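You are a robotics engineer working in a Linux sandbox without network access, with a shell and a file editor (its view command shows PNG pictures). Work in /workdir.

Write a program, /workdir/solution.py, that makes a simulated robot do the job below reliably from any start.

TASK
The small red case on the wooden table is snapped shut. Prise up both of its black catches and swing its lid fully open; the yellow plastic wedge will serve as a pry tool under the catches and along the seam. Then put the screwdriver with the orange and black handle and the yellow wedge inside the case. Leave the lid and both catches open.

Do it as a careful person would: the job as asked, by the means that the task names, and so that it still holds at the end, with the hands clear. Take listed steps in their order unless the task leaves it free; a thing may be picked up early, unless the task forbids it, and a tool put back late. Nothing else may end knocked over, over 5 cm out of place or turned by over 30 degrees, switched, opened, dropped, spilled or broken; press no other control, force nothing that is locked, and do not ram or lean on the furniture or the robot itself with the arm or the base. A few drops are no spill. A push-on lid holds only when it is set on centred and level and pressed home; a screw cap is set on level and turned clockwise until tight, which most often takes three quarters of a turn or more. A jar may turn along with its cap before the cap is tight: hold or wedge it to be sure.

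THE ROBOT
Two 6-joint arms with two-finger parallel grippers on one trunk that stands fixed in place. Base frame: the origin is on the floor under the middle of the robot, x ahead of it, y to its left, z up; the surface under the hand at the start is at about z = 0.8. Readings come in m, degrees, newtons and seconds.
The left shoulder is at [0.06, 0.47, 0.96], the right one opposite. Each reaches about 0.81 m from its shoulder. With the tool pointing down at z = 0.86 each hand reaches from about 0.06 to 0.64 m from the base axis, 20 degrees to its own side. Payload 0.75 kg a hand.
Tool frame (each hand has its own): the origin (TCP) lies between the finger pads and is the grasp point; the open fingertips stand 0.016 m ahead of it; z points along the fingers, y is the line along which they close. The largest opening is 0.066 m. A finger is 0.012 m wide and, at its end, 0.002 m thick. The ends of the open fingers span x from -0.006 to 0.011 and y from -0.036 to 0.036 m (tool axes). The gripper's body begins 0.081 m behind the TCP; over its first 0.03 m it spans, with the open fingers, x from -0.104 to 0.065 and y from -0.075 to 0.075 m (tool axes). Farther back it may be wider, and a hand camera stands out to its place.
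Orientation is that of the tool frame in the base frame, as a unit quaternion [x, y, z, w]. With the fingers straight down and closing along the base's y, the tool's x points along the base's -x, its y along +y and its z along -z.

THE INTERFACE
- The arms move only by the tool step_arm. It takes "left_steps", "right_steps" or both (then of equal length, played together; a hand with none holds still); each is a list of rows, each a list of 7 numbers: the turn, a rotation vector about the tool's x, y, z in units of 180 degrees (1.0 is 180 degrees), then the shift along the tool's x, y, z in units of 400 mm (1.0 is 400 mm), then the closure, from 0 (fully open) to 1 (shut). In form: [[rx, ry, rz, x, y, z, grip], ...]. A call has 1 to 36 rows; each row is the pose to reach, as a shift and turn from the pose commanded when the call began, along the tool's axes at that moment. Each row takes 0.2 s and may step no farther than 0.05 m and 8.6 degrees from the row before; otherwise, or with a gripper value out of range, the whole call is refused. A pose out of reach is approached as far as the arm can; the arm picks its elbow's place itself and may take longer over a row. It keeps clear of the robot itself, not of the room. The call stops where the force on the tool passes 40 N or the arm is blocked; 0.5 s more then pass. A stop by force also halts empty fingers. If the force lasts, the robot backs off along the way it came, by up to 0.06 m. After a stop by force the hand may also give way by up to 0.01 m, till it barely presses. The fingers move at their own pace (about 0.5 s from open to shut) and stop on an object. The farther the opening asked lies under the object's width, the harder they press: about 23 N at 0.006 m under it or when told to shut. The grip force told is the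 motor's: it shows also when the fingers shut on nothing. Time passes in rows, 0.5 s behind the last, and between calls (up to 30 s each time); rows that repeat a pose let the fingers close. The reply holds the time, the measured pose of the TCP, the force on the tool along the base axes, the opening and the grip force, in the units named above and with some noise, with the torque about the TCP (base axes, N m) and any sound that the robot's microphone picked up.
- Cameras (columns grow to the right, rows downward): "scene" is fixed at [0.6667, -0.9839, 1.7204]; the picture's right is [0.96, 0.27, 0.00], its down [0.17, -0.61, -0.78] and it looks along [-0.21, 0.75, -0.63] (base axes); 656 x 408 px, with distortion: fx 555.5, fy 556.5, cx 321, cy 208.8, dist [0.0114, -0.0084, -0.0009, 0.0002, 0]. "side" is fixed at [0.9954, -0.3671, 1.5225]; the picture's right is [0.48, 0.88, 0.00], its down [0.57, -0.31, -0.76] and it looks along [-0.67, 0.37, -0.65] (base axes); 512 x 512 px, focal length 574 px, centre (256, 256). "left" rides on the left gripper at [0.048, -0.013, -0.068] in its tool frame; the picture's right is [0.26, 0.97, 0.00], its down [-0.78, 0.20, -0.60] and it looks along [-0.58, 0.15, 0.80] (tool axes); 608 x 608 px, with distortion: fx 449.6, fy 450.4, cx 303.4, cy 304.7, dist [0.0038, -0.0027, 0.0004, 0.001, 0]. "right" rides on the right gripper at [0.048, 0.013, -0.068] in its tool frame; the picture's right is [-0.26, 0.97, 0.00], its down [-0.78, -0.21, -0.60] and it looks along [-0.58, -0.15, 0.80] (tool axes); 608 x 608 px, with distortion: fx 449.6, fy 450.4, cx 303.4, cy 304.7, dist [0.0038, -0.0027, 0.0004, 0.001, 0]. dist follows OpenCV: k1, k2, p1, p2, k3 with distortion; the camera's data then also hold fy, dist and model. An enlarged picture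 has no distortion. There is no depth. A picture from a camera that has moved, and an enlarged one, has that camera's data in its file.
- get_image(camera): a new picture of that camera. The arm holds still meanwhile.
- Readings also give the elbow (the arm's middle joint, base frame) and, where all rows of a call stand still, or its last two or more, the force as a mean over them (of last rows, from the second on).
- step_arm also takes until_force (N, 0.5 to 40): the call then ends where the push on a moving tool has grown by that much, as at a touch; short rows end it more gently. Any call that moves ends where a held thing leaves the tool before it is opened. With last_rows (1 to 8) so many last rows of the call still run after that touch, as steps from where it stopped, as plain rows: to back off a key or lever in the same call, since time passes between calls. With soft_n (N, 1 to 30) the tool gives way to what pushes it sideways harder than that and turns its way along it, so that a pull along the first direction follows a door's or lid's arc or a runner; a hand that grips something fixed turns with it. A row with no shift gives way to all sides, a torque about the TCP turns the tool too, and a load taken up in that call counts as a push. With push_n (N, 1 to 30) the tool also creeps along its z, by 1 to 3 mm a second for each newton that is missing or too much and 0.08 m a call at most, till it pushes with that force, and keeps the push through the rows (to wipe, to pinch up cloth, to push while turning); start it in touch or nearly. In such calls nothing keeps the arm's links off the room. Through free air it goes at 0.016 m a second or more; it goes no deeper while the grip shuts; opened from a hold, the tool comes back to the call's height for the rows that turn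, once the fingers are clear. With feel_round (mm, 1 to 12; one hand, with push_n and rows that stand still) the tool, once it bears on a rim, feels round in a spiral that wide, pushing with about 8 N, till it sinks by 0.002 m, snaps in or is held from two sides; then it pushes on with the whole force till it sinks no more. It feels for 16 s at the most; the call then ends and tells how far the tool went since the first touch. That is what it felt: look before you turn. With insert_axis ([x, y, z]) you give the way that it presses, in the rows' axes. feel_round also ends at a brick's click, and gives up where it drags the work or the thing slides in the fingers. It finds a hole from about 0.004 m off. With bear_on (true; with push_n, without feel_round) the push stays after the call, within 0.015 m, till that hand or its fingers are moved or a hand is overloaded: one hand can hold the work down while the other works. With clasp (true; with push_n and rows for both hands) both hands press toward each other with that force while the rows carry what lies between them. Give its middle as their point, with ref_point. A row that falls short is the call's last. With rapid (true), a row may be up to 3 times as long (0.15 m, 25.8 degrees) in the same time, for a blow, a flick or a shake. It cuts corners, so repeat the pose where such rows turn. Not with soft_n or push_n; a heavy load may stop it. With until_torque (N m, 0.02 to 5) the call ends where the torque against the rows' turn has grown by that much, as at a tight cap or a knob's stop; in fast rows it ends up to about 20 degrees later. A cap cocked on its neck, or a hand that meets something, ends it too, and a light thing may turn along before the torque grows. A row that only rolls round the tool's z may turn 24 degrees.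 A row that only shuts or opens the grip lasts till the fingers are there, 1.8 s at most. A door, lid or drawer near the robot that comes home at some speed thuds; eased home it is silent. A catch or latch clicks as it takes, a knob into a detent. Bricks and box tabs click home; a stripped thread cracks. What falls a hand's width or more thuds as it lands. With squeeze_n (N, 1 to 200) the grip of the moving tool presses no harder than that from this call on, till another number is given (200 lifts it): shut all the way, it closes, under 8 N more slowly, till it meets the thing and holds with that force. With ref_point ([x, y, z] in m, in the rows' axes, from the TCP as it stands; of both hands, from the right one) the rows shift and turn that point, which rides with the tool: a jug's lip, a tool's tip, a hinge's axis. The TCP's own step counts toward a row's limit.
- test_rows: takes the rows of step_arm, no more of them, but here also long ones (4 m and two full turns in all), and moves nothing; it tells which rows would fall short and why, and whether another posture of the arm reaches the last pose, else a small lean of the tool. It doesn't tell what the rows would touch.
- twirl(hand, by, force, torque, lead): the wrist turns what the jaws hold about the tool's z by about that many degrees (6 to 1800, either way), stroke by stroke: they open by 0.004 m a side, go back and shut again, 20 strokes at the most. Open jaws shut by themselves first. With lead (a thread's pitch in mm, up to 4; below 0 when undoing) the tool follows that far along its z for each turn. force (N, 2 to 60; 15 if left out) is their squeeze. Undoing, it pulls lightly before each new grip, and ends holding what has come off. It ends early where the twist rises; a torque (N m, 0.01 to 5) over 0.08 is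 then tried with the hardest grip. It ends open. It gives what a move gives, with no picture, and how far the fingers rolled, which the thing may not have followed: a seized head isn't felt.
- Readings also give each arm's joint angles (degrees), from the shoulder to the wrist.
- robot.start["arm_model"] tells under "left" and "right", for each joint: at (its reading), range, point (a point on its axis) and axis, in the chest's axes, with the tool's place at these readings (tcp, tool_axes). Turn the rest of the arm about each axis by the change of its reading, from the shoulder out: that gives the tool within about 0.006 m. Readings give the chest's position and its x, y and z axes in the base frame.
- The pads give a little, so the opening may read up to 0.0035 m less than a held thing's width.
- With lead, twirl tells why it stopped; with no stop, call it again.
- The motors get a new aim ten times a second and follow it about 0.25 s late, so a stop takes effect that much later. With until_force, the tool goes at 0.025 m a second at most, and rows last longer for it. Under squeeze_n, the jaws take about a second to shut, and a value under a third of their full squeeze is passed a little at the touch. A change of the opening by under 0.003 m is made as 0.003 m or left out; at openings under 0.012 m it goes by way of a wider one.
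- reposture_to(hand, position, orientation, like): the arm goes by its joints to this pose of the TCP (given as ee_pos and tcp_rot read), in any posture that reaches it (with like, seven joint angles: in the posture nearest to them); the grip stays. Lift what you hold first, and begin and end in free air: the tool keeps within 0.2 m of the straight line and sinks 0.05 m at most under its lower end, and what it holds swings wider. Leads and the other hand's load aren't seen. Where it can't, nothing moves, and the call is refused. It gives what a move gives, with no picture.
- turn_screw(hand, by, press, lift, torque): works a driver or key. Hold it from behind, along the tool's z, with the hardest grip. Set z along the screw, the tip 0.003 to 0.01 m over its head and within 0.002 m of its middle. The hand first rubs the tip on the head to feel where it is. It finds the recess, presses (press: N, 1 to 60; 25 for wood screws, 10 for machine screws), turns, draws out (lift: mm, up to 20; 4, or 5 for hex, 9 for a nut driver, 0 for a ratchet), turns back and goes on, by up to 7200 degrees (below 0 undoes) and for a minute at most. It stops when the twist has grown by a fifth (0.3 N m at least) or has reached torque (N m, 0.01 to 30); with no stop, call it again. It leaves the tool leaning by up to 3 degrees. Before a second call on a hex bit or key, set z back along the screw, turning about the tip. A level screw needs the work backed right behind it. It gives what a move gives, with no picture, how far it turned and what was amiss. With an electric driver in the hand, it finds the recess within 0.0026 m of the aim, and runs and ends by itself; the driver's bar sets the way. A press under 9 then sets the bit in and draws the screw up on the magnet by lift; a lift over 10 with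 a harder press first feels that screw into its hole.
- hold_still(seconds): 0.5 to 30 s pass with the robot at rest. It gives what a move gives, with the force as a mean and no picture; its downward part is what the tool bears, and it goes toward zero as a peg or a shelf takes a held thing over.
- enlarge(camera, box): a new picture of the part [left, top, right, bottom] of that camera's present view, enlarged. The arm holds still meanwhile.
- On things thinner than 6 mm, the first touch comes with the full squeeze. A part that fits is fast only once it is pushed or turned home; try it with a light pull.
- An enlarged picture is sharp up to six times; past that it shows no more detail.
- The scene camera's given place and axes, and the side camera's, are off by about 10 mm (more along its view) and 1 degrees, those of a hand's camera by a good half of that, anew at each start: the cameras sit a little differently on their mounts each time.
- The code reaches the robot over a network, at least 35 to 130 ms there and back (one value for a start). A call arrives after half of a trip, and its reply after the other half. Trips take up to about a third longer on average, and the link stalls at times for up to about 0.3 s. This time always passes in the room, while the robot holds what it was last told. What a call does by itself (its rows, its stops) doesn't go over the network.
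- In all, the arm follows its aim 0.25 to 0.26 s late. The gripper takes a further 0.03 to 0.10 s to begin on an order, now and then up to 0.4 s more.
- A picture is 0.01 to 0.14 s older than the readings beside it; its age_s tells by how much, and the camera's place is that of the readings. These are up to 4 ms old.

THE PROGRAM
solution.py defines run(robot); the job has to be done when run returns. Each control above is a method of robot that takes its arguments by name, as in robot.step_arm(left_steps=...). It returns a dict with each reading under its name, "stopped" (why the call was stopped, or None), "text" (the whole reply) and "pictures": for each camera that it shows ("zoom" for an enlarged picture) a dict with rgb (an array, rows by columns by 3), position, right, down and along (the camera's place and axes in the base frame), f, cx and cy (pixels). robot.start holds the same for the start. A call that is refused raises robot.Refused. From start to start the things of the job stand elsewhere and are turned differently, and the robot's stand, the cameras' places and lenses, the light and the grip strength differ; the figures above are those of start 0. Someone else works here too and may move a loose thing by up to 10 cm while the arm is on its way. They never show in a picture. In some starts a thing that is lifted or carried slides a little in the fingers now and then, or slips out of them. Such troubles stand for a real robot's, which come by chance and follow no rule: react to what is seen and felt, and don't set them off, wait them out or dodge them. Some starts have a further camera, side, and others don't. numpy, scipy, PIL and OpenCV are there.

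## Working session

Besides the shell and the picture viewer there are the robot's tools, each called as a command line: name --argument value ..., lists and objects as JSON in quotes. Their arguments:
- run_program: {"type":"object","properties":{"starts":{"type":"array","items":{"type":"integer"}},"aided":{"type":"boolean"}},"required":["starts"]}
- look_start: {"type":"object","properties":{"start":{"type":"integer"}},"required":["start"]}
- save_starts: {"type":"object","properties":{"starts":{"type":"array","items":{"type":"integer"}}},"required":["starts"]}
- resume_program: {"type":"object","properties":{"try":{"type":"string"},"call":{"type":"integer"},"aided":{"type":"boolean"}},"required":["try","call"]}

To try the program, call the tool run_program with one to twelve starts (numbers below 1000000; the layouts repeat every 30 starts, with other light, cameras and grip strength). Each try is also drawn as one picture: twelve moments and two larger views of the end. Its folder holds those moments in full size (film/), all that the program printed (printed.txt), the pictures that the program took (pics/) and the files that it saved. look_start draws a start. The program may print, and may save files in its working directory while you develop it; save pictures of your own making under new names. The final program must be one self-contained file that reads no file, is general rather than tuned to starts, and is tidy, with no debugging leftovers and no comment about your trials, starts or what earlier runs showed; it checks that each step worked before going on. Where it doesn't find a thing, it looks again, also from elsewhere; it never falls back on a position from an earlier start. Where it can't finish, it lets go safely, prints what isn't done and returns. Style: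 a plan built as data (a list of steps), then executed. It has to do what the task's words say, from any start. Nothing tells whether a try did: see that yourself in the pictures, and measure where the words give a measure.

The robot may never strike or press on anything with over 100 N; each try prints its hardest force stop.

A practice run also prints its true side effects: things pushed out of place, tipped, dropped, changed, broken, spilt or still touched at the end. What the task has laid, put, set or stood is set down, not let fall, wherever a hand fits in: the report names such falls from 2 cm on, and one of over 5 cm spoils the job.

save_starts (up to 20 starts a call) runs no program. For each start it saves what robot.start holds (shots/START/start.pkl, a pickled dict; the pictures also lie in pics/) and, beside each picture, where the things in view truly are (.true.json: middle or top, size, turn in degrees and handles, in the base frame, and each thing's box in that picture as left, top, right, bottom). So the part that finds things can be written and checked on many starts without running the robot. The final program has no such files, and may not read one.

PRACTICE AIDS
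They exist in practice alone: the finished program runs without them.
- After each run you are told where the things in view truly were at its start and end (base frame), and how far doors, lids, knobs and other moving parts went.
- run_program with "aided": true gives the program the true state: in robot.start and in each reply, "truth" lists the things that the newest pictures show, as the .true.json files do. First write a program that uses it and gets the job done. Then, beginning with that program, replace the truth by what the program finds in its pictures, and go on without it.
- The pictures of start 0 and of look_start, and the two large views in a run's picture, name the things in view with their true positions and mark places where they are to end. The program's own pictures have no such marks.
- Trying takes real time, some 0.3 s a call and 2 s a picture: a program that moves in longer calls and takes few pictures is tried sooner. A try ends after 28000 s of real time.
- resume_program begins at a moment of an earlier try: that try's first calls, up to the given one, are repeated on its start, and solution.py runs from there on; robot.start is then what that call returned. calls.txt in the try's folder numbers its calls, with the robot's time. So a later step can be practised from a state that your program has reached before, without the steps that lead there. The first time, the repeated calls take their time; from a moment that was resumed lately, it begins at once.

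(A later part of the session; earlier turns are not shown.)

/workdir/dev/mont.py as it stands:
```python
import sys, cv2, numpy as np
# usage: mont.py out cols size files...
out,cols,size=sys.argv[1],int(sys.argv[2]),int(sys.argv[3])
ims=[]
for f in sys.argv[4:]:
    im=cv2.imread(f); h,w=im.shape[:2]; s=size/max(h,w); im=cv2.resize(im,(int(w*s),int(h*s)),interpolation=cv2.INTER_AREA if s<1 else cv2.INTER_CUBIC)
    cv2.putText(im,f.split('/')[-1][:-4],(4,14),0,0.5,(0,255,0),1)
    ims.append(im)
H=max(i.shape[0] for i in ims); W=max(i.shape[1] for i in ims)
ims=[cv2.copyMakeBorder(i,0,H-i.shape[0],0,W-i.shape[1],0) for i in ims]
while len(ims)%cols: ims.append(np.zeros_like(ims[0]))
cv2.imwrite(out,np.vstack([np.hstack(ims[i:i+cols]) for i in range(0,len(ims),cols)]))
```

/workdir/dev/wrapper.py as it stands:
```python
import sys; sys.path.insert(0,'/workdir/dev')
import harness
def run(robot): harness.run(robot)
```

run_program --starts '[90,91,92,93,94,96,97,101,103,106,108,109]'

```text
start 90: the program ran to its end; ended at 428 s after 203 calls; force stops 0; side effects: none; picture: runs/025_start90/film.png
truly, at the start (base frame, m): bit case left catch middle [0.413, 0.058, 0.852], turned to -0.0 degrees (shut 0.0, open 80.0); bit case right catch middle [0.413, -0.097, 0.852], turned to -0.0 degrees (shut 0.0, open 80.0); bit case lid middle [0.513, -0.02, 0.856], turned to -0.0 degrees (shut 0.0, open 105.0); cross screwdriver middle [0.535, 0.223, 0.815], turned 175.0 degrees; tile wedge middle [0.48, -0.31, 0.807], turned -7.0 degrees; bit case middle [0.513, -0.02, 0.821], turned -90.0 degrees
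truly, at the end (base frame, m): bit case left catch middle [0.383, 0.056, 0.828], turned to 80.0 degrees (shut 0.0, open 80.0); bit case right catch middle [0.385, -0.099, 0.828], turned to 80.0 degrees (shut 0.0, open 80.0); bit case lid middle [0.649, -0.019, 0.935], turned to 105.0 degrees (shut 0.0, open 105.0); cross screwdriver middle [0.582, -0.016, 0.82], turned -82.0 degrees; bit case inside top [0.514, -0.02, 0.805], turned -89.0 degrees; tile wedge middle [0.542, -0.085, 0.812], turned 60.0 degrees; hammer middle [0.373, -0.47, 0.816], turned -90.0 degrees; cotton rag middle [0.59, -0.449, 0.801], its own corners [[0.473, -0.334, 0.801], [0.471, -0.567, 0.801], [0.709, -0.565, 0.801], [0.707, -0.331, 0.801]], 99% lying open; tape measure middle [0.33, -0.73, 0.833], turned -90.0 degrees
truly, parts that move: bit case left catch turns from 0 (shut) to 80 (open) degrees: -0 at the start, -0 to 80 on the way, 80 at the end; bit case right catch turns from 0 (shut) to 80 (open) degrees: -0 at the start, -0 to 80 on the way, 80 at the end; bit case lid turns from 0 (shut) to 105 (open) degrees: -0 at the start, -0 to 105 on the way, 105 at the end
The case is open, with the screwdriver and the wedge inside.

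start 91: the program ran to its end; ended at 496 s after 222 calls; force stops 0; side effects: none; picture: runs/025_start91/film.png
truly, at the start (base frame, m): bit case left catch middle [0.37, 0.074, 0.852], turned to -0.0 degrees (shut 0.0, open 80.0); bit case right catch middle [0.37, -0.081, 0.852], turned to -0.0 degrees (shut 0.0, open 80.0); bit case lid middle [0.47, -0.004, 0.856], turned to -0.0 degrees (shut 0.0, open 105.0); cross screwdriver middle [0.333, 0.174, 0.815], turned 86.0 degrees; tile wedge middle [0.38, -0.203, 0.807], turned -136.0 degrees; bit case middle [0.47, -0.004, 0.821], turned -90.0 degrees
truly, at the end (base frame, m): bit case left catch middle [0.341, 0.075, 0.828], turned to 80.0 degrees (shut 0.0, open 80.0); bit case right catch middle [0.342, -0.08, 0.828], turned to 80.0 degrees (shut 0.0, open 80.0); bit case lid middle [0.607, -0.002, 0.935], turned to 105.0 degrees (shut 0.0, open 105.0); cross screwdriver middle [0.538, -0.008, 0.82], turned -83.0 degrees; bit case inside top [0.471, -0.002, 0.805], turned -90.0 degrees; tile wedge middle [0.484, -0.079, 0.812], turned 29.0 degrees; hammer middle [0.33, -0.454, 0.816], turned -90.0 degrees; cotton rag middle [0.59, -0.499, 0.801], its own corners [[0.473, -0.384, 0.801], [0.471, -0.617, 0.801], [0.709, -0.615, 0.801], [0.707, -0.381, 0.801]], 99% lying open; tape measure middle [0.33, -0.78, 0.833], turned -90.0 degrees
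truly, parts that move: bit case left catch turns from 0 (shut) to 80 (open) degrees: -0 at the start, -0 to 80 on the way, 80 at the end; bit case right catch turns from 0 (shut) to 80 (open) degrees: -0 at the start, -0 to 80 on the way, 80 at the end; bit case lid turns from 0 (shut) to 105 (open) degrees: -0 at the start, -0 to 105 on the way, 105 at the end
Could not put the screwdriver inside: the screwdriver is not where it was
The case is open, with the screwdriver and the wedge inside.

start 92: the program ran to its end; ended at 355 s after 181 calls; force stops 0; side effects: none; picture: runs/025_start92/film.png
truly, at the start (base frame, m): bit case left catch middle [0.42, 0.124, 0.852], turned to -0.0 degrees (shut 0.0, open 80.0); bit case right catch middle [0.42, -0.031, 0.852], turned to -0.0 degrees (shut 0.0, open 80.0); bit case lid middle [0.519, 0.046, 0.856], turned to -0.0 degrees (shut 0.0, open 105.0); cross screwdriver middle [0.363, 0.267, 0.815], turned 173.0 degrees; tile wedge middle [0.576, -0.19, 0.807], turned 63.0 degrees; bit case middle [0.52, 0.046, 0.821], turned -90.0 degrees
truly, at the end (base frame, m): bit case left catch middle [0.39, 0.126, 0.828], turned to 80.0 degrees (shut 0.0, open 80.0); bit case right catch middle [0.39, -0.029, 0.828], turned to 80.0 degrees (shut 0.0, open 80.0); bit case lid middle [0.519, 0.048, 0.856], turned to -0.0 degrees (shut 0.0, open 105.0); cross screwdriver middle [0.363, 0.267, 0.815], turned 173.0 degrees; tile wedge middle [0.572, -0.186, 0.807], turned 48.0 degrees; hammer middle [0.38, -0.404, 0.816], turned -90.0 degrees; tape measure middle [0.38, -0.73, 0.833], turned -90.0 degrees; cotton rag middle [0.64, -0.449, 0.801], its own corners [[0.524, -0.334, 0.801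], [0.521, -0.567, 0.801], [0.759, -0.565, 0.801], [0.758, -0.331, 0.801]], 99% lying open
truly, parts that move: bit case left catch turns from 0 (shut) to 80 (open) degrees: -0 at the start, -0 to 80 on the way, 80 at the end; bit case right catch turns from 0 (shut) to 80 (open) degrees: -0 at the start, -0 to 80 on the way, 80 at the end; bit case lid turns from 0 (shut) to 105 (open) degrees: -0 at the start, -0 to -0 on the way, -0 at the end
Could not swing the lid open: the lid is out of reach
Could not swing the lid open: the lid is out of reach
Could not swing the lid open: the lid is out of reach
Could not swing the lid open: the lid is out of reach
Could not swing the lid open: the lid is out of reach
Not done: swing the lid open, put the screwdriver inside, put the wedge inside

start 93: the program ran to its end; ended at 409 s after 183 calls; force stops 0; side effects: none; picture: runs/025_start93/film.png
truly, at the start (base frame, m): bit case left catch middle [0.37, 0.018, 0.852], turned to -0.0 degrees (shut 0.0, open 80.0); bit case right catch middle [0.37, -0.137, 0.852], turned to -0.0 degrees (shut 0.0, open 80.0); bit case lid middle [0.47, -0.06, 0.856], turned to -0.0 degrees (shut 0.0, open 105.0); cross screwdriver middle [0.336, 0.206, 0.815], turned 59.0 degrees; tile wedge middle [0.442, -0.394, 0.807], turned 83.0 degrees; bit case middle [0.47, -0.06, 0.821], turned -90.0 degrees
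truly, at the end (base frame, m): bit case left catch middle [0.342, 0.017, 0.828], turned to 80.0 degrees (shut 0.0, open 80.0); bit case right catch middle [0.344, -0.138, 0.828], turned to 80.0 degrees (shut 0.0, open 80.0); bit case lid middle [0.608, -0.058, 0.935], turned to 105.0 degrees (shut 0.0, open 105.0); cross screwdriver middle [0.539, -0.054, 0.82], turned -83.0 degrees; bit case inside top [0.473, -0.059, 0.805], turned -89.0 degrees; tile wedge middle [0.487, -0.136, 0.812], turned -150.0 degrees; hammer middle [0.33, -0.51, 0.816], turned -90.0 degrees; tape measure middle [0.33, -0.73, 0.833], turned -90.0 degrees; cotton rag middle [0.59, -0.449, 0.801], its own corners [[0.473, -0.334, 0.801], [0.471, -0.567, 0.801], [0.709, -0.565, 0.801], [0.707, -0.331, 0.801]], 99% lying open
truly, parts that move: bit case left catch turns from 0 (shut) to 80 (open) degrees: -0 at the start, -0 to 80 on the way, 80 at the end; bit case right catch turns from 0 (shut) to 80 (open) degrees: -0 at the start, -0 to 80 on the way, 80 at the end; bit case lid turns from 0 (shut) to 105 (open) degrees: -0 at the start, -0 to 105 on the way, 105 at the end
The case is open, with the screwdriver and the wedge inside.

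start 94: the program ran to its end; ended at 444 s after 189 calls; force stops 0; side effects: none; picture: runs/025_start94/film.png
truly, at the start (base frame, m): bit case left catch middle [0.37, -0.034, 0.852], turned to -0.0 degrees (shut 0.0, open 80.0); bit case right catch middle [0.37, -0.189, 0.852], turned to -0.0 degrees (shut 0.0, open 80.0); bit case lid middle [0.47, -0.112, 0.856], turned to -0.0 degrees (shut 0.0, open 105.0); cross screwdriver middle [0.283, 0.128, 0.815], turned -68.0 degrees; tile wedge middle [0.438, -0.432, 0.807], turned 96.0 degrees; bit case middle [0.47, -0.112, 0.821], turned -90.0 degrees
truly, at the end (base frame, m): bit case left catch middle [0.344, -0.034, 0.828], turned to 80.0 degrees (shut 0.0, open 80.0); bit case right catch middle [0.346, -0.189, 0.828], turned to 80.0 degrees (shut 0.0, open 80.0); bit case lid middle [0.61, -0.109, 0.935], turned to 105.0 degrees (shut 0.0, open 105.0); cross screwdriver middle [0.535, -0.103, 0.82], turned -84.0 degrees; bit case inside top [0.475, -0.11, 0.805], turned -89.0 degrees; tile wedge middle [0.487, -0.183, 0.812], turned 51.0 degrees; hammer middle [0.33, -0.562, 0.816], turned -90.0 degrees; cotton rag middle [0.59, -0.499, 0.801], its own corners [[0.474, -0.384, 0.801], [0.471, -0.617, 0.801], [0.709, -0.615, 0.801], [0.708, -0.381, 0.801]], 99% lying open; tape measure middle [0.33, -0.78, 0.833], turned -90.0 degrees; driver bit middle [0.432, -0.163, 0.808], turned 164.0 degrees; driver bit middle [0.473, -0.142, 0.808], turned -130.0 degrees
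truly, parts that move: bit case left catch turns from 0 (shut) to 80 (open) degrees: -0 at the start, -0 to 80 on the way, 80 at the end; bit case right catch turns from 0 (shut) to 80 (open) degrees: -0 at the start, -0 to 80 on the way, 80 at the end; bit case lid turns from 0 (shut) to 105 (open) degrees: -0 at the start, -0 to 105 on the way, 105 at the end
The case is open, with the screwdriver and the wedge inside.

start 96: the program ran to its end; ended at 964 s after 375 calls; force stops 0; side effects: tile wedge was let fall 5 cm into its place; picture: runs/025_start96/film.png
truly, at the start (base frame, m): bit case left catch middle [0.37, 0.086, 0.852], turned to -0.0 degrees (shut 0.0, open 80.0); bit case right catch middle [0.37, -0.069, 0.852], turned to -0.0 degrees (shut 0.0, open 80.0); bit case lid middle [0.47, 0.008, 0.856], turned to -0.0 degrees (shut 0.0, open 105.0); cross screwdriver middle [0.327, 0.207, 0.815], turned -16.0 degrees; tile wedge middle [0.327, -0.179, 0.807], turned 116.0 degrees; bit case middle [0.47, 0.008, 0.821], turned -90.0 degrees
truly, at the end (base frame, m): bit case left catch middle [0.357, 0.081, 0.828], turned to 80.0 degrees (shut 0.0, open 80.0); bit case right catch middle [0.364, -0.074, 0.828], turned to 80.0 degrees (shut 0.0, open 80.0); bit case lid middle [0.626, 0.016, 0.935], turned to 105.0 degrees (shut 0.0, open 105.0); cross screwdriver middle [0.555, 0.017, 0.82], turned -78.0 degrees; bit case inside top [0.49, 0.01, 0.805], turned -87.0 degrees; tile wedge middle [0.533, -0.044, 0.816], turned -96.0 degrees; hammer middle [0.33, -0.442, 0.816], turned -90.0 degrees; cotton rag middle [0.59, -0.499, 0.801], its own corners [[0.473, -0.384, 0.801], [0.471, -0.617, 0.801], [0.709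, -0.615, 0.801], [0.707, -0.381, 0.801]], 99% lying open; tape measure middle [0.33, -0.78, 0.833], turned -90.0 degrees
truly, parts that move: bit case left catch turns from 0 (shut) to 80 (open) degrees: -0 at the start, -0 to 80 on the way, 80 at the end; bit case right catch turns from 0 (shut) to 80 (open) degrees: -0 at the start, -0 to 80 on the way, 80 at the end; bit case lid turns from 0 (shut) to 105 (open) degrees: -0 at the start, -0 to 105 on the way, 105 at the end
Could not swing the lid open: the lid is not open
Could not swing the lid open: the case has moved
Could not put the wedge inside: stopped in row 4 (right hand): the held thing left the tool; the commanded pose is now the measured one
Could not put the wedge inside: the wedge is not to be found
Could not put the wedge inside: the wedge is not to be found
Could not put the wedge inside: the wedge is not to be found
Could not put the wedge inside: the wedge is not to be found
Not done: put the wedge inside

start 97: the program ran to its end; ended at 431 s after 200 calls; force stops 0; side effects: none; picture: runs/025_start97/film.png
truly, at the start (base frame, m): bit case left catch middle [0.328, 0.058, 0.852], turned to -0.0 degrees (shut 0.0, open 80.0); bit case right catch middle [0.328, -0.097, 0.852], turned to -0.0 degrees (shut 0.0, open 80.0); bit case lid middle [0.428, -0.02, 0.856], turned to -0.0 degrees (shut 0.0, open 105.0); cross screwdriver middle [0.298, 0.225, 0.815], turned -153.0 degrees; tile wedge middle [0.271, -0.165, 0.807], turned -37.0 degrees; bit case middle [0.428, -0.02, 0.821], turned -90.0 degrees
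truly, at the end (base frame, m): bit case left catch middle [0.316, 0.056, 0.828], turned to 80.0 degrees (shut 0.0, open 80.0); bit case right catch middle [0.322, -0.099, 0.828], turned to 80.0 degrees (shut 0.0, open 80.0); bit case lid middle [0.584, -0.012, 0.935], turned to 105.0 degrees (shut 0.0, open 105.0); cross screwdriver middle [0.512, -0.012, 0.82], turned -80.0 degrees; bit case inside top [0.449, -0.017, 0.805], turned -88.0 degrees; tile wedge middle [0.478, -0.079, 0.812], turned -119.0 degrees; hammer middle [0.288, -0.47, 0.816], turned -90.0 degrees; cotton rag middle [0.59, -0.449, 0.801], its own corners [[0.474, -0.334, 0.801], [0.471, -0.567, 0.801], [0.709, -0.565, 0.801], [0.708, -0.331, 0.801]], 99% lying open; tape measure middle [0.33, -0.73, 0.833], turned -90.0 degrees
truly, parts that move: bit case left catch turns from 0 (shut) to 80 (open) degrees: -0 at the start, -0 to 80 on the way, 80 at the end; bit case right catch turns from 0 (shut) to 80 (open) degrees: -0 at the start, -0 to 80 on the way, 80 at the end; bit case lid turns from 0 (shut) to 105 (open) degrees: -0 at the start, -0 to 105 on the way, 105 at the end
Could not swing the lid open: the case's lid or catch is not to be seen
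Could not swing the lid open: the case's lid or catch is not to be seen
Could not swing the lid open: the case's lid or catch is not to be seen
The case is open, with the screwdriver and the wedge inside.

start 101: the program ran to its end; ended at 381 s after 181 calls; force stops 0; side effects: none; picture: runs/025_start101/film.png
truly, at the start (base frame, m): bit case left catch middle [0.42, 0.105, 0.852], turned to -0.0 degrees (shut 0.0, open 80.0); bit case right catch middle [0.42, -0.05, 0.852], turned to -0.0 degrees (shut 0.0, open 80.0); bit case lid middle [0.52, 0.027, 0.856], turned to -0.0 degrees (shut 0.0, open 105.0); cross screwdriver middle [0.47, 0.276, 0.815], turned 170.0 degrees; tile wedge middle [0.313, -0.158, 0.807], turned 125.0 degrees; bit case middle [0.52, 0.027, 0.821], turned -90.0 degrees
truly, at the end (base frame, m): bit case left catch middle [0.392, 0.1, 0.828], turned to 80.0 degrees (shut 0.0, open 80.0); bit case right catch middle [0.396, -0.055, 0.828], turned to 80.0 degrees (shut 0.0, open 80.0); bit case lid middle [0.66, 0.03, 0.935], turned to 105.0 degrees (shut 0.0, open 105.0); cross screwdriver middle [0.587, 0.032, 0.82], turned -80.0 degrees; bit case inside top [0.524, 0.026, 0.805], turned -88.0 degrees; tile wedge middle [0.552, -0.035, 0.812], turned -105.0 degrees; hammer middle [0.38, -0.423, 0.816], turned -90.0 degrees; tape measure middle [0.38, -0.73, 0.833], turned -90.0 degrees; cotton rag middle [0.64, -0.449, 0.801], its own corners [[0.523, -0.334, 0.801], [0.521, -0.567, 0.801], [0.759, -0.565, 0.801], [0.757, -0.331, 0.801]], 99% lying open
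truly, parts that move: bit case left catch turns from 0 (shut) to 80 (open) degrees: -0 at the start, -0 to 80 on the way, 80 at the end; bit case right catch turns from 0 (shut) to 80 (open) degrees: -0 at the start, -0 to 80 on the way, 80 at the end; bit case lid turns from 0 (shut) to 105 (open) degrees: -0 at the start, -0 to 105 on the way, 105 at the end
The case is open, with the screwdriver and the wedge inside.

start 103: the program ran to its end; ended at 394 s after 181 calls; force stops 0; side effects: none; picture: runs/025_start103/film.png
truly, at the start (base frame, m): bit case left catch middle [0.411, 0.058, 0.852], turned to -0.0 degrees (shut 0.0, open 80.0); bit case right catch middle [0.411, -0.097, 0.852], turned to -0.0 degrees (shut 0.0, open 80.0); bit case lid middle [0.511, -0.02, 0.856], turned to -0.0 degrees (shut 0.0, open 105.0); cross screwdriver middle [0.436, 0.237, 0.815], turned -142.0 degrees; tile wedge middle [0.555, -0.199, 0.807], turned -9.0 degrees; bit case middle [0.511, -0.02, 0.821], turned -90.0 degrees
truly, at the end (base frame, m): bit case left catch middle [0.382, 0.058, 0.828], turned to 80.0 degrees (shut 0.0, open 80.0); bit case right catch middle [0.382, -0.097, 0.828], turned to 80.0 degrees (shut 0.0, open 80.0); bit case lid middle [0.647, -0.019, 0.935], turned to 105.0 degrees (shut 0.0, open 105.0); cross screwdriver middle [0.579, -0.016, 0.82], turned -84.0 degrees; bit case inside top [0.512, -0.019, 0.805], turned -90.0 degrees; tile wedge middle [0.534, -0.096, 0.812], turned 37.0 degrees; hammer middle [0.371, -0.47, 0.816], turned -90.0 degrees; cotton rag middle [0.59, -0.449, 0.801], its own corners [[0.473, -0.334, 0.801], [0.471, -0.567, 0.801], [0.709, -0.565, 0.801], [0.707,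 -0.331, 0.801]], 99% lying open
truly, parts that move: bit case left catch turns from 0 (shut) to 80 (open) degrees: -0 at the start, -0 to 80 on the way, 80 at the end; bit case right catch turns from 0 (shut) to 80 (open) degrees: -0 at the start, -0 to 80 on the way, 80 at the end; bit case lid turns from 0 (shut) to 105 (open) degrees: -0 at the start, -0 to 105 on the way, 105 at the end
The case is open, with the screwdriver and the wedge inside.

start 106: the program ran to its end; ended at 466 s after 206 calls; force stops 0; side effects: none; picture: runs/025_start106/film.png
truly, at the start (base frame, m): bit case left catch middle [0.421, 0.058, 0.852], turned to -0.0 degrees (shut 0.0, open 80.0); bit case right catch middle [0.421, -0.097, 0.852], turned to -0.0 degrees (shut 0.0, open 80.0); bit case lid middle [0.521, -0.02, 0.856], turned to -0.0 degrees (shut 0.0, open 105.0); cross screwdriver middle [0.605, 0.217, 0.815], turned 162.0 degrees; tile wedge middle [0.524, -0.202, 0.807], turned 162.0 degrees; bit case middle [0.521, -0.02, 0.821], turned -90.0 degrees
truly, at the end (base frame, m): bit case left catch middle [0.392, 0.057, 0.828], turned to 80.0 degrees (shut 0.0, open 80.0); bit case right catch middle [0.393, -0.098, 0.828], turned to 80.0 degrees (shut 0.0, open 80.0); bit case lid middle [0.658, -0.019, 0.935], turned to 105.0 degrees (shut 0.0, open 105.0); cross screwdriver middle [0.59, -0.014, 0.82], turned -84.0 degrees; bit case inside top [0.523, -0.02, 0.805], turned -90.0 degrees; tile wedge middle [0.536, -0.099, 0.812], turned -160.0 degrees; hammer middle [0.381, -0.47, 0.816], turned -90.0 degrees; cotton rag middle [0.59, -0.449, 0.801], its own corners [[0.473, -0.334, 0.801], [0.471, -0.567, 0.801],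 [0.709, -0.565, 0.801], [0.707, -0.331, 0.801]], 99% lying open
truly, parts that move: bit case left catch turns from 0 (shut) to 80 (open) degrees: -0 at the start, -0 to 80 on the way, 80 at the end; bit case right catch turns from 0 (shut) to 80 (open) degrees: -0 at the start, -0 to 80 on the way, 80 at the end; bit case lid turns from 0 (shut) to 105 (open) degrees: -0 at the start, -0 to 105 on the way, 105 at the end
The case is open, with the screwdriver and the wedge inside.

start 108: the program ran to its end; ended at 455 s after 219 calls; force stops 0; side effects: none; picture: runs/025_start108/film.png
truly, at the start (base frame, m): bit case left catch middle [0.418, 0.058, 0.852], turned to -0.0 degrees (shut 0.0, open 80.0); bit case right catch middle [0.418, -0.097, 0.852], turned to -0.0 degrees (shut 0.0, open 80.0); bit case lid middle [0.518, -0.02, 0.856], turned to -0.0 degrees (shut 0.0, open 105.0); cross screwdriver middle [0.338, 0.216, 0.815], turned -134.0 degrees; tile wedge middle [0.316, -0.258, 0.807], turned -59.0 degrees; bit case middle [0.518, -0.02, 0.821], turned -90.0 degrees
truly, at the end (base frame, m): bit case left catch middle [0.394, 0.057, 0.828], turned to 80.0 degrees (shut 0.0, open 80.0); bit case right catch middle [0.396, -0.098, 0.828], turned to 80.0 degrees (shut 0.0, open 80.0); bit case lid middle [0.661, -0.018, 0.935], turned to 105.0 degrees (shut 0.0, open 105.0); cross screwdriver middle [0.598, -0.034, 0.82], turned -82.0 degrees; bit case inside top [0.525, -0.02, 0.805], turned -90.0 degrees; tile wedge middle [0.545, -0.102, 0.812], turned -150.0 degrees; hammer middle [0.378, -0.47, 0.816], turned -90.0 degrees; cotton rag middle [0.59, -0.449, 0.801], its own corners [[0.473, -0.334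, 0.801], [0.471, -0.567, 0.801], [0.709, -0.565, 0.801], [0.707, -0.331, 0.801]], 99% lying open; tape measure middle [0.33, -0.73, 0.833], turned -90.0 degrees
truly, parts that move: bit case left catch turns from 0 (shut) to 80 (open) degrees: -0 at the start, -0 to 80 on the way, 80 at the end; bit case right catch turns from 0 (shut) to 80 (open) degrees: -0 at the start, -0 to 80 on the way, 80 at the end; bit case lid turns from 0 (shut) to 105 (open) degrees: -0 at the start, -0 to 105 on the way, 105 at the end
Could not swing the lid open: stopped in row 30 (right hand): the held thing left the tool; the commanded pose is now the measured one
Could not put the screwdriver inside: stopped in row 6 (left hand): the held thing left the tool; the commanded pose is now the measured one
The case is open, with the screwdriver and the wedge inside.

start 109: the program ran to its end; ended at 486 s after 222 calls; force stops 0; side effects: none; picture: runs/025_start109/film.png
truly, at the start (base frame, m): bit case left catch middle [0.322, 0.008, 0.852], turned to -0.0 degrees (shut 0.0, open 80.0); bit case right catch middle [0.322, -0.147, 0.852], turned to -0.0 degrees (shut 0.0, open 80.0); bit case lid middle [0.422, -0.07, 0.856], turned to -0.0 degrees (shut 0.0, open 105.0); cross screwdriver middle [0.416, 0.209, 0.815], turned -166.0 degrees; tile wedge middle [0.254, -0.194, 0.807], turned -163.0 degrees; bit case middle [0.422, -0.07, 0.821], turned -90.0 degrees
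truly, at the end (base frame, m): bit case left catch middle [0.293, 0.009, 0.828], turned to 80.0 degrees (shut 0.0, open 80.0); bit case right catch middle [0.293, -0.146, 0.828], turned to 80.0 degrees (shut 0.0, open 80.0); bit case lid middle [0.559, -0.069, 0.935], turned to 105.0 degrees (shut 0.0, open 105.0); cross screwdriver middle [0.493, -0.063, 0.82], turned -82.0 degrees; bit case inside top [0.423, -0.069, 0.805], turned -90.0 degrees; tile wedge middle [0.445, -0.142, 0.812], turned 30.0 degrees; hammer middle [0.282, -0.52, 0.816], turned -90.0 degrees; cotton rag middle [0.59, -0.499, 0.801], its own corners [[0.473, -0.384, 0.801], [0.471, -0.617, 0.801], [0.709, -0.615, 0.801], [0.707, -0.381, 0.801]], 99% lying open; tape measure middle [0.33, -0.78, 0.833], turned -90.0 degrees; driver bit middle [0.38, -0.121, 0.808], turned 163.0 degrees
truly, parts that move: bit case left catch turns from 0 (shut) to 80 (open) degrees: -0 at the start, -0 to 80 on the way, 80 at the end; bit case right catch turns from 0 (shut) to 80 (open) degrees: -0 at the start, -0 to 80 on the way, 80 at the end; bit case lid turns from 0 (shut) to 105 (open) degrees: -0 at the start, -0 to 105 on the way, 105 at the end
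Could not prise up the left catch: stopped in row 24 (right hand): the held thing left the tool; the commanded pose is now the measured one
Could not put the screwdriver inside: stopped in row 4 (left hand): the held thing left the tool; the commanded pose is now the measured one
The case is open, with the screwdriver and the wedge inside.
```

```bash
cd /workdir; cp dev/wrapper.py solution.py; ls runs/025_start96/pics | sed -n '20,75p' | grep png | tr '\n' ' '
```

```text
011_left.png 014_left.png 016_left.png 019_left.png 021_left.png 024_scene.png 025_side.png 027_right.png 030_right.png 032_right.png 035_right.png 037_right.png 041_right.png 044_scene.png 045_side.png 046_scene.png 047_side.png 051_left.png 054_scene.png 055_side.png 059_right.png 063_right.png 065_right.png 070_right.png 075_left.png 076_right.png 084_right.png 088_right.png 
```

View /workdir/runs/025_start96/film.png

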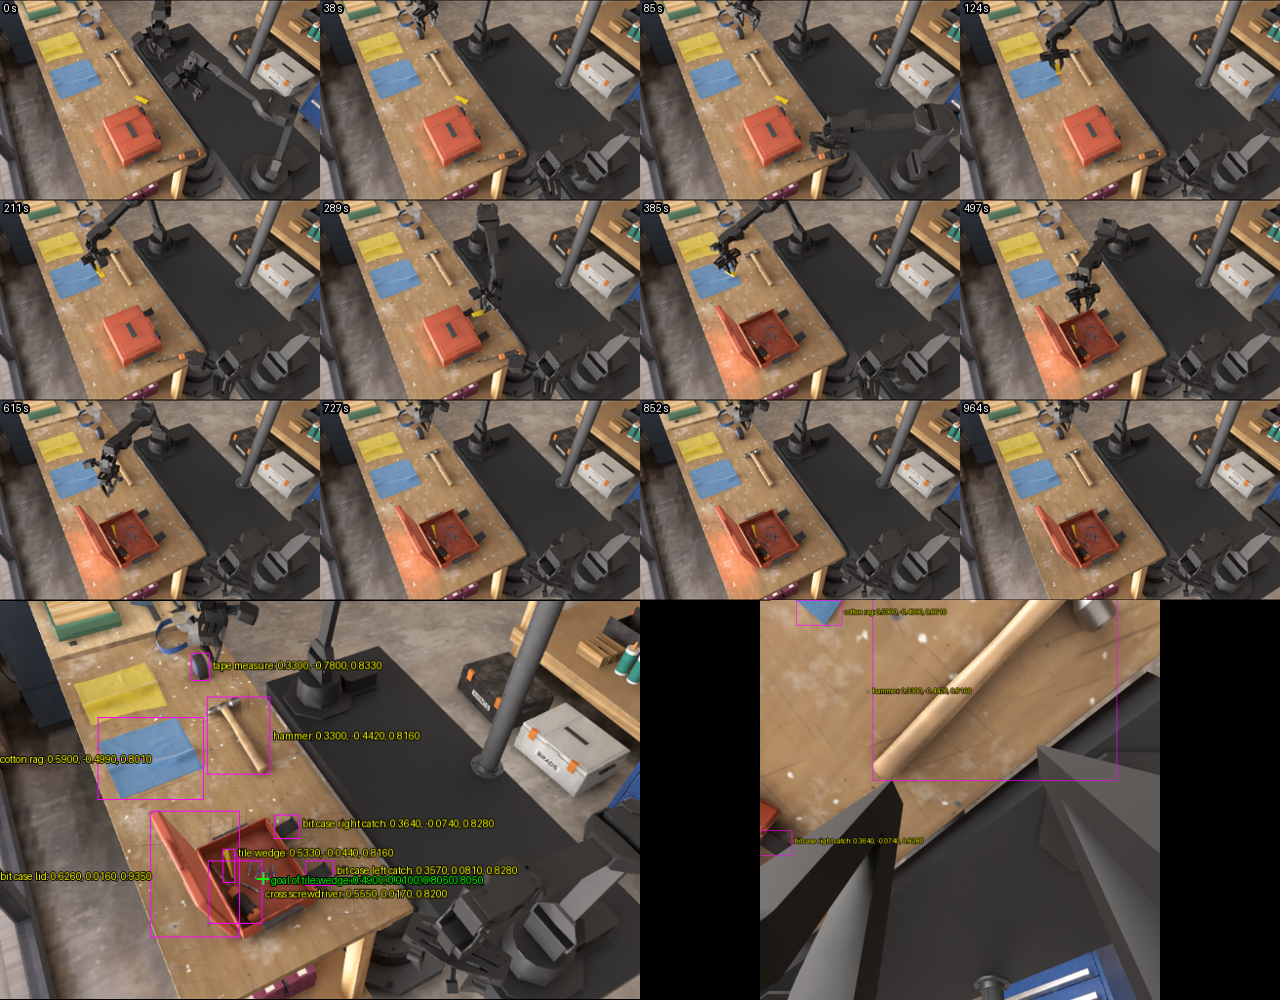

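run_program --starts '[92,96,97,108]' --aided true

```text
start 92: the program ran to its end; ended at 358 s after 182 calls; force stops 0; side effects: none; picture: runs/026_start92/film.png
truly, at the start (base frame, m): bit case left catch middle [0.42, 0.124, 0.852], turned to -0.0 degrees (shut 0.0, open 80.0); bit case right catch middle [0.42, -0.031, 0.852], turned to -0.0 degrees (shut 0.0, open 80.0); bit case lid middle [0.519, 0.046, 0.856], turned to -0.0 degrees (shut 0.0, open 105.0); cross screwdriver middle [0.363, 0.267, 0.815], turned 173.0 degrees; tile wedge middle [0.576, -0.19, 0.807], turned 63.0 degrees; bit case middle [0.52, 0.046, 0.821], turned -90.0 degrees
truly, at the end (base frame, m): bit case left catch middle [0.39, 0.125, 0.828], turned to 80.0 degrees (shut 0.0, open 80.0); bit case right catch middle [0.39, -0.03, 0.828], turned to 80.0 degrees (shut 0.0, open 80.0); bit case lid middle [0.519, 0.048, 0.856], turned to -0.0 degrees (shut 0.0, open 105.0); cross screwdriver middle [0.363, 0.267, 0.815], turned 173.0 degrees; tile wedge middle [0.572, -0.187, 0.807], turned 49.0 degrees; hammer middle [0.38, -0.404, 0.816], turned -90.0 degrees; tape measure middle [0.38, -0.73, 0.833], turned -90.0 degrees; cotton rag middle [0.64, -0.449, 0.801], its own corners [[0.524, -0.334, 0.801], [0.521, -0.567, 0.801], [0.759, -0.565, 0.801], [0.758, -0.331, 0.801]], 99% lying open
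truly, parts that move: bit case left catch turns from 0 (shut) to 80 (open) degrees: -0 at the start, -0 to 80 on the way, 80 at the end; bit case right catch turns from 0 (shut) to 80 (open) degrees: -0 at the start, -0 to 80 on the way, 80 at the end; bit case lid turns from 0 (shut) to 105 (open) degrees: -0 at the start, -0 to -0 on the way, -0 at the end
!! 124: Could not swing the lid open: the lid is out of reach
!! 130: Could not swing the lid open: the lid is out of reach
!! 136: Could not swing the lid open: the lid is out of reach
!! 165: Could not swing the lid open: the lid is out of reach
!! 171: Could not swing the lid open: the lid is out of reach
GAVE UP at swing the lid open

start 96: the program ran to its end; ended at 418 s after 183 calls; force stops 0; side effects: none; picture: runs/026_start96/film.png
truly, at the start (base frame, m): bit case left catch middle [0.37, 0.086, 0.852], turned to -0.0 degrees (shut 0.0, open 80.0); bit case right catch middle [0.37, -0.069, 0.852], turned to -0.0 degrees (shut 0.0, open 80.0); bit case lid middle [0.47, 0.008, 0.856], turned to -0.0 degrees (shut 0.0, open 105.0); cross screwdriver middle [0.327, 0.207, 0.815], turned -16.0 degrees; tile wedge middle [0.327, -0.179, 0.807], turned 116.0 degrees; bit case middle [0.47, 0.008, 0.821], turned -90.0 degrees
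truly, at the end (base frame, m): bit case left catch middle [0.341, 0.085, 0.828], turned to 80.0 degrees (shut 0.0, open 80.0); bit case right catch middle [0.343, -0.07, 0.828], turned to 80.0 degrees (shut 0.0, open 80.0); bit case lid middle [0.608, 0.011, 0.935], turned to 105.0 degrees (shut 0.0, open 105.0); cross screwdriver middle [0.538, 0.012, 0.82], turned -80.0 degrees; bit case inside top [0.472, 0.009, 0.805], turned -89.0 degrees; tile wedge middle [0.506, -0.061, 0.812], turned 58.0 degrees; hammer middle [0.33, -0.442, 0.816], turned -90.0 degrees; cotton rag middle [0.59, -0.499, 0.801], its own corners [[0.473, -0.384, 0.801], [0.471, -0.617, 0.801], [0.709, -0.615, 0.801], [0.707, -0.381, 0.801]], 99% lying open; tape measure middle [0.33, -0.78, 0.833], turned -90.0 degrees
truly, parts that move: bit case left catch turns from 0 (shut) to 80 (open) degrees: -0 at the start, -0 to 80 on the way, 80 at the end; bit case right catch turns from 0 (shut) to 80 (open) degrees: -0 at the start, -0 to 80 on the way, 80 at the end; bit case lid turns from 0 (shut) to 105 (open) degrees: -0 at the start, -0 to 105 on the way, 105 at the end

start 97: the program ran to its end; ended at 751 s after 292 calls; force stops 0; side effects: wedge was dropped, not set down; tile wedge was let fall 13 cm into its place; picture: runs/026_start97/film.png
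truly, at the start (base frame, m): bit case left catch middle [0.328, 0.058, 0.852], turned to -0.0 degrees (shut 0.0, open 80.0); bit case right catch middle [0.328, -0.097, 0.852], turned to -0.0 degrees (shut 0.0, open 80.0); bit case lid middle [0.428, -0.02, 0.856], turned to -0.0 degrees (shut 0.0, open 105.0); cross screwdriver middle [0.298, 0.225, 0.815], turned -153.0 degrees; tile wedge middle [0.271, -0.165, 0.807], turned -37.0 degrees; bit case middle [0.428, -0.02, 0.821], turned -90.0 degrees
truly, at the end (base frame, m): bit case left catch middle [0.314, 0.056, 0.828], turned to 80.0 degrees (shut 0.0, open 80.0); bit case right catch middle [0.319, -0.098, 0.828], turned to 80.0 degrees (shut 0.0, open 80.0); bit case lid middle [0.582, -0.013, 0.935], turned to 105.0 degrees (shut 0.0, open 105.0); cross screwdriver middle [0.298, 0.225, 0.815], turned -153.0 degrees; tile wedge middle [0.422, -0.455, 0.811], turned 76.0 degrees; hammer middle [0.288, -0.47, 0.816], turned -90.0 degrees; cotton rag middle [0.59, -0.449, 0.801], its own corners [[0.474, -0.334, 0.801], [0.471, -0.567, 0.801], [0.709, -0.565, 0.801], [0.708, -0.331, 0.801]], 99% lying open; tape measure middle [0.33, -0.73, 0.833], turned -90.0 degrees
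truly, parts that move: bit case left catch turns from 0 (shut) to 80 (open) degrees: -0 at the start, -0 to 80 on the way, 80 at the end; bit case right catch turns from 0 (shut) to 80 (open) degrees: -0 at the start, -0 to 80 on the way, 80 at the end; bit case lid turns from 0 (shut) to 105 (open) degrees: -0 at the start, -0 to 105 on the way, 105 at the end
!! 130: Could not swing the lid open: stopped in row 17 (right hand): the held thing left the tool
!! 168: Could not swing the lid open: the wedge is not to be found
!! 207: Could not swing the lid open: the wedge is not to be found
!! 246: Could not swing the lid open: the wedge is not to be found
!! 289: Could not swing the lid open: the wedge is not to be found
GAVE UP at swing the lid open

start 108: the program ran to its end; ended at 382 s after 181 calls; force stops 0; side effects: none; picture: runs/026_start108/film.png
truly, at the start (base frame, m): bit case left catch middle [0.418, 0.058, 0.852], turned to -0.0 degrees (shut 0.0, open 80.0); bit case right catch middle [0.418, -0.097, 0.852], turned to -0.0 degrees (shut 0.0, open 80.0); bit case lid middle [0.518, -0.02, 0.856], turned to -0.0 degrees (shut 0.0, open 105.0); cross screwdriver middle [0.338, 0.216, 0.815], turned -134.0 degrees; tile wedge middle [0.316, -0.258, 0.807], turned -59.0 degrees; bit case middle [0.518, -0.02, 0.821], turned -90.0 degrees
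truly, at the end (base frame, m): bit case left catch middle [0.394, 0.049, 0.828], turned to 80.0 degrees (shut 0.0, open 80.0); bit case right catch middle [0.402, -0.106, 0.828], turned to 80.0 degrees (shut 0.0, open 80.0); bit case lid middle [0.663, -0.016, 0.935], turned to 105.0 degrees (shut 0.0, open 105.0); cross screwdriver middle [0.592, -0.013, 0.82], turned -83.0 degrees; bit case inside top [0.528, -0.022, 0.805], turned -87.0 degrees; tile wedge middle [0.555, -0.096, 0.812], turned -136.0 degrees; hammer middle [0.378, -0.47, 0.816], turned -90.0 degrees; cotton rag middle [0.59, -0.449, 0.801], its own corners [[0.473, -0.334, 0.801], [0.471, -0.567, 0.801], [0.709, -0.565, 0.801], [0.707, -0.331, 0.801]], 99% lying open; tape measure middle [0.33, -0.73, 0.833], turned -90.0 degrees
truly, parts that move: bit case left catch turns from 0 (shut) to 80 (open) degrees: -0 at the start, -0 to 80 on the way, 80 at the end; bit case right catch turns from 0 (shut) to 80 (open) degrees: -0 at the start, -0 to 80 on the way, 80 at the end; bit case lid turns from 0 (shut) to 105 (open) degrees: -0 at the start, -0 to 105 on the way, 105 at the end
```

```bash
cd /workdir; for s in 92 97 108; do echo "## $s"; sed -n '/== step 7/,/!! call 168\|== step 8\|!! call 124/p' runs/026_start$s/out.txt | grep -v "learn\|sight_case" | cut -c1-190 | head -34; done
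```

```text
## 92
== step 7 swing the lid open at call 118, t 253 real 461s
  [119] t257 l n9 to [0.36 0.47 1.09] err [-0.8 -0.4  0.2] dq [-0.  -0.   0.   0.2  0.2 -0.1] F [ 1. -1. -9.] op66.0 L80.0 R80.0 lid0 case[0.52, 0.048] -90.0 
    angle lid 0.0 L80.0 R80.0 lid0 case[0.52, 0.048] -90.0 | 96 93 64 57 52 36 22 24 26 27 24 21 13 13 5 5 4 4 5 14 11 8 19 13 15 14 15 15 17 14 3 1 5
  [122] t261 l n9 to [0.412 0.182 1.007] err [ 2.   0.7 -0. ] dq [-0.2  0.3 -0.4  0.   0.3  0.2] F [-14.  11.  -5.] op66.0 L80.0 R80.0 lid0 case[0.52, 0.048] -90.0 
  [124] t264 l n9 to [0.36 0.47 1.09] err [ 0.  -0.1  0.3] dq [-0.1 -0.1  0.1  0.2 -0.2 -0.3] F [16. -1.  6.] op66.0 L80.0 R80.0 lid0 case[0.52, 0.048] -90.0 
!! call 124: Could not swing the lid open: the lid is out of reach ['attempt:1380', 'open_lid:1305', 'choose_lift:1288']
## 97
== step 7 swing the lid open at call 113, t 255 real 462s
  [114] t260 l n14 to [0.36 0.47 1.09] err [-1.5 -1.3  0.3] dq [ 0.2 -0.2  0.2  0.   0.2 -0.3] F [ 2. -0. -8.] op66.0 L80.0 R80.0 lid0 case[0.428, -0.02] -90.0 
    angle lid 0.0 L80.0 R80.0 lid0 case[0.428, -0.02] -90.0 | 96 93 58 32 27 13 6 4 2 1 3 6 6 5 5 10 12 6 12 6 1 1 1 1 4 6 3 5 9 8 8 23 10
  [117] t264 l n14 to [0.306 0.113 1.007] err [ 2.5  0.4 -0.9] dq [-0.2  0.2 -0.1 -0.2 -0.1  0.3] F [-6.  9. -1.] op66.0 L80.0 R80.0 lid0 case[0.428, -0.02] -90.0 
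  [119] t269 l n14 to [0.36 0.47 1.09] err [ 1.8  1.5 -0.6] dq [-0.5  0.1 -0.   0.2 -0.4 -0.4] F [15. -1.  5.] op66.0 L80.0 R80.0 lid0 case[0.428, -0.02] -90.0 
  [120] t276 r n29 to [ 0.246 -0.032  0.898] err [-1.9  1.5  0.9] dq [ 0.4  0.2 -0.4 -0.2  0.5  0.4] F [1. 4. 6.] op20.9 L80.0 R80.0 lid0 case[0.428, -0.02] -90.0 
    fit#54 check_hold right@121 found 40 share 0.60 x [  0.     -0.001  -0.001 -12.942  -0.026]
  [124] t279 r n3 to [ 0.249 -0.032  0.849] err [ 0.8 -1.9 -0.5] dq [-0.2 -0.2  0.5  0.  -0.4 -0.4] F [ -7. -16.  -0.] op20.9 L80.0 R80.0 lid0 case[0.428, -0.02] -90.0 
  [125] t280 r n2 to [ 0.263 -0.032  0.849] err [1.2 0.2 0.3] dq [-0.2  0.1 -0.2  0.1  0.  -0.4] F [ -8. -17.   0.] op20.9 L80.0 R80.0 lid0 case[0.428, -0.02] -90.0 
  [126] t282 r n4 to [ 0.279 -0.032  0.849] err [-3.2  1.7 -0.7] dq [ 0.3  0.2 -0.2  0.5  0.2 -0.2] F [-10. -18.   0.] op20.9 L80.0 R80.0 lid0 case[0.428, -0.02] -90.0 
  [128] t291 r n36 to [ 0.545 -0.037  1.02 ] err [-0.7  0.3 -0. ] dq [ 0.  -0.3  0.6 -0.  -0.4  0.1] F [-19. -23.  -8.] op20.9 L80.0 R80.0 lid105.0 case[0.447, -0.017] -88.0 
  [129] t294 r n5 to [ 0.465 -0.067  1.03 ] err [-1.2  2.6 -2.5] dq [ 0.2  0.5 -0.6  0.4  0.5 -0.2] F [13. 19.  3.] op20.9 L80.0 R80.0 lid105.0 case[0.447, -0.017] -88.0 
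!! call 130: Could not swing the lid open: stopped in row 17 (right hand): the held thing left the tool; the commanded pose is now the measured one ['attempt:1380', 'open_lid:1315', 'park:88
  [133] t302 r n5 to [ 0.36 -0.47  1.09] err [1.1 1.1 3. ] dq [ 0.2 -0.  -0.5  0.1  0.1  0.2] F [ 1.  0. -9.] op40.0 L80.0 R80.0 lid105.0 case[0.447, -0.017] -88.0 
    search ['scene', 'side'] 1 0.54 [  0.39   -0.476 240.   ]
  [136] t306 r n11 to [ 0.448 -0.394  0.972] err [-0.9 -1.9  0.4] dq [-0.1 -0.2  0.2 -0.3  0.1 -0.2] F [2. 0. 6.] op37.0 L80.0 R80.0 lid105.0 case[0.447, -0.017] -88.0 
    search ['right'] 1 0.39 [  0.39   -0.485 240.   ]
    fit#57 fit right@137 found 45 share 0.41 x [  0.39   -0.488 247.878]
    fit#58 fit right@137 found 29 share 0.25 x [  0.389  -0.487 238.741]
    fit#59 fit right@137 found 50 share 0.45 x [  0.42   -0.414 428.104]
  [138] t314 r n29 to [ 0.344 -0.499  0.963] err [ 0.3 -0.5  1.6] dq [-0.3 -0.4  0.1  0.4 -0.3 -0.1] F [14. -1.  3.] op37.0 L80.0 R80.0 lid105.0 case[0.447, -0.017] -88.0 
    search ['right'] 1 0.47 [ 0.429 -0.41  72.   ]
    fit#60 fit right@139 found 41 share 0.37 x [  0.4    -0.485 243.404]
    fit#61 fit right@139 found 47 share 0.43 x [ 0.432 -0.414 64.421]
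    fit#62 fit right@139 found 42 share 0.38 x [  0.4    -0.485 243.547]
  [140] t322 r n15 to [ 0.381 -0.314  1.06 ] err [0.9 0.4 1.7] dq [ 0.1 -0.1 -0.1 -0.1 -0.3  0.7] F [ 2. -0. -7.] op37.0 L80.0 R80.0 lid105.0 case[0.447, -0.017] -88.0 
    search ['right'] 1 0.37 [ 0.45 -0.14  0.  ]
  [142] t326 r n11 to [ 0.467 -0.171  0.975] err [-0.3  0.2  1.9] dq [ 0.  -0.2 -0.   0.   0.1 -0.2] F [-17. -14.  -6.] op37.0 L80.0 R80.0 lid105.0 case[0.447, -0.017] -88.0 
    search ['right'] 1 0.32 [ 0.468 -0.149  0.   ]
    fit#63 fit right@143 found 3 share 0.12 x [ 0.451 -0.139  3.877]
    fit#64 fit right@143 found 0 share 0.00 x [ 0.468 -0.149  0.   ]
    fit#65 fit right@143 found 0 share 0.00 x [  0.388  -0.149 180.   ]
  [144] t333 r n28 to [ 0.35  -0.137  0.964] err [ 0.6  0.3 -1.8] dq [ 0.   0.3 -0.  -0.1 -0.1 -0.2] F [10. 11. -1.] op37.0 L80.0 R80.0 lid105.0 case[0.447, -0.017] -88.0 
    search ['right'] 1 0.33 [ 0.459 -0.155  0.   ]
## 108
== step 7 swing the lid open at call 112, t 223 real 411s
  [113] t227 l n11 to [0.36 0.47 1.09] err [-0.9 -0.1 -0.1] dq [-0.1 -0.3  0.3  0.1 -0.2 -0.4] F [ 3. -1. -7.] op66.1 L80.0 R80.0 lid0 case[0.518, -0.019] -90.0 
    angle lid 0.0 L80.0 R80.0 lid0 case[0.518, -0.019] -90.0 | 96 89 60 41 34 31 22 14 10 9 8 7 7 7 11 11 5 6 4 7 5 0 0 3 8 7 1 8 12 14 29 28 14
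  [116] t231 l n12 to [0.408 0.097 0.991] err [ 1.2  0.3 -2.4] dq [-0.1  0.5 -0.3 -0.   0.2  0.3] F [-11.  12.  -2.] op66.1 L80.0 R80.0 lid0 case[0.518, -0.019] -90.0 
  [118] t235 l n12 to [0.36 0.47 1.09] err [-0.   0.2  1.8] dq [-0.1 -0.2 -0.2  0.   0.  -0.4] F [13. -1.  4.] op66.1 L80.0 R80.0 lid0 case[0.518, -0.019] -90.0 
  [119] t242 r n27 to [ 0.338 -0.036  0.9  ] err [0.8 0.4 0.1] dq [-0.1  0.3 -0.5  0.1  0.5 -0.2] F [1. 1. 6.] op20.6 L80.0 R80.0 lid0 case[0.518, -0.019] -90.0 
    fit#50 check_hold right@120 found 47 share 0.69 x [ 0.001  0.002 -0.002  6.222 -0.469]
  [123] t245 r n3 to [ 0.338 -0.037  0.849] err [0.3 0.3 0.7] dq [-0.1 -0.  -0.2  0.4  0.1 -0.5] F [2. 2. 6.] op20.6 L80.0 R80.0 lid0 case[0.518, -0.019] -90.0 
  [124] t246 r n2 to [ 0.352 -0.037  0.849] err [ 0.5 -0.4  0.8] dq [-0.1 -0.2  0.2 -0.1 -0.2  0.4] F [ -9. -15.   1.] op20.6 L80.0 R80.0 lid0 case[0.518, -0.019] -90.0 
  [125] t248 r n4 to [ 0.368 -0.038  0.849] err [-4.6  0.8 -0.4] dq [ 0.4 -0.1  0.2  0.2  0.3  0.7] F [-12. -15.   1.] op20.6 L80.0 R80.0 lid0 case[0.518, -0.019] -90.0 
  [127] t257 r n36 to [ 0.645 -0.045  1.006] err [-3.6  3.4  4.9] dq [ 0.4 -0.6  0.4 -0.2 -0.2  0.6] F [-17. -11.   3.] op20.6 L80.0 R80.0 lid105.0 case[0.528, -0.022] -87.0 
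  [128] t259 r n5 to [ 0.562 -0.072  1.021] err [-0.5 -2.2 -0.4] dq [-0.1 -0.3  0.8 -0.9 -0.1  1.2] F [15. 14. -4.] op20.6 L80.0 R80.0 lid105.0 case[0.528, -0.022] -87.0 
  [129] t267 r n15 to [ 0.51  -0.443  0.9  ] err [-2.8  1.6  0. ] dq [ 0.2 -0.5  0.8  0.1 -0.3 -0.1] F [17.  1. -5.] op20.6 L80.0 R80.0 lid105.0 case[0.528, -0.022] -87.0 
    angle lid 105.0 L80.0 R80.0 lid105.0 case[0.528, -0.022] -87.0 | 22 15 14 15 12 11 11 11 10 9 8 6 5 5 5 3 3 4 5 7 11 8 5 8 5 8 9 12 11 5 7 23 36
== step 8 put the screwdriver inside at call 131, t 267 real 500s
```

```bash
cd /workdir; grep check_hold runs/026_start97/out.txt runs/026_start108/out.txt | cut -c1-140 | sed 's/runs.026_//; s/out.txt: *//'; python dev/mont.py dev/a.png 4 400 runs/026_start97/fits/0{54,57,59,61}.jpg runs/026_start108/fits/050.jpg $(for r in 026_start96 026_start92 024_start72; do grep "check_hold right" runs/$r/out.txt | sed -n 6p | sed 's/.*fit#\([0-9]*\).*/\1/' | xargs printf "runs/$r/fits/%03d.jpg "; done)
```

```text
start97/fit#35 check_hold right@59 found 92 share 1.00 x [ 0.001 -0.001 -0.002 -1.037  0.118]
start97/fit#38 check_hold right@64 found 91 share 1.00 x [ 0.001 -0.001 -0.002 -1.143  0.162]
start97/fit#41 check_hold right@74 found 91 share 0.96 x [ 0.001 -0.001 -0.003 -1.36   0.079]
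start97/fit#46 check_hold right@92 found 89 share 1.00 x [ 0.001 -0.001 -0.005  0.144 -0.039]
start97/fit#49 check_hold right@101 found 57 share 0.69 x [-0.    -0.001 -0.001  4.991  0.048]
start97/fit#54 check_hold right@121 found 40 share 0.60 x [  0.     -0.001  -0.001 -12.942  -0.026]
start108/fit#30 check_hold right@54 found 77 share 1.00 x [ 0.001  0.    -0.002 -0.214  0.011]
start108/fit#33 check_hold right@59 found 53 share 0.84 x [ 0.002  0.001 -0.001  0.476 -0.193]
start108/fit#36 check_hold right@68 found 79 share 1.00 x [ 0.001 -0.    -0.002 -1.06   0.621]
start108/fit#42 check_hold right@90 found 52 share 0.83 x [ 0.001  0.001 -0.002  1.985 -0.599]
start108/fit#45 check_hold right@99 found 75 share 1.00 x [ 0.001  0.001 -0.003  1.324 -0.104]
start108/fit#50 check_hold right@120 found 47 share 0.69 x [ 0.001  0.002 -0.002  6.222 -0.469]
start108/fit#62 check_hold left@146 found 44 share 0.81 x [ 0.001  0.    -0.001  2.044 -0.261]
start108/fit#65 check_hold left@151 found 26 share 0.48 x [ 0.     0.    -0.001  1.388 -0.11 ]
start108/fit#72 check_hold right@168 found 48 share 0.77 x [-0.001  0.003 -0.004  6.907 -1.3  ]
start108/fit#75 check_hold right@173 found 42 share 0.65 x [-0.002  0.002 -0.002  9.337 -0.058]
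```

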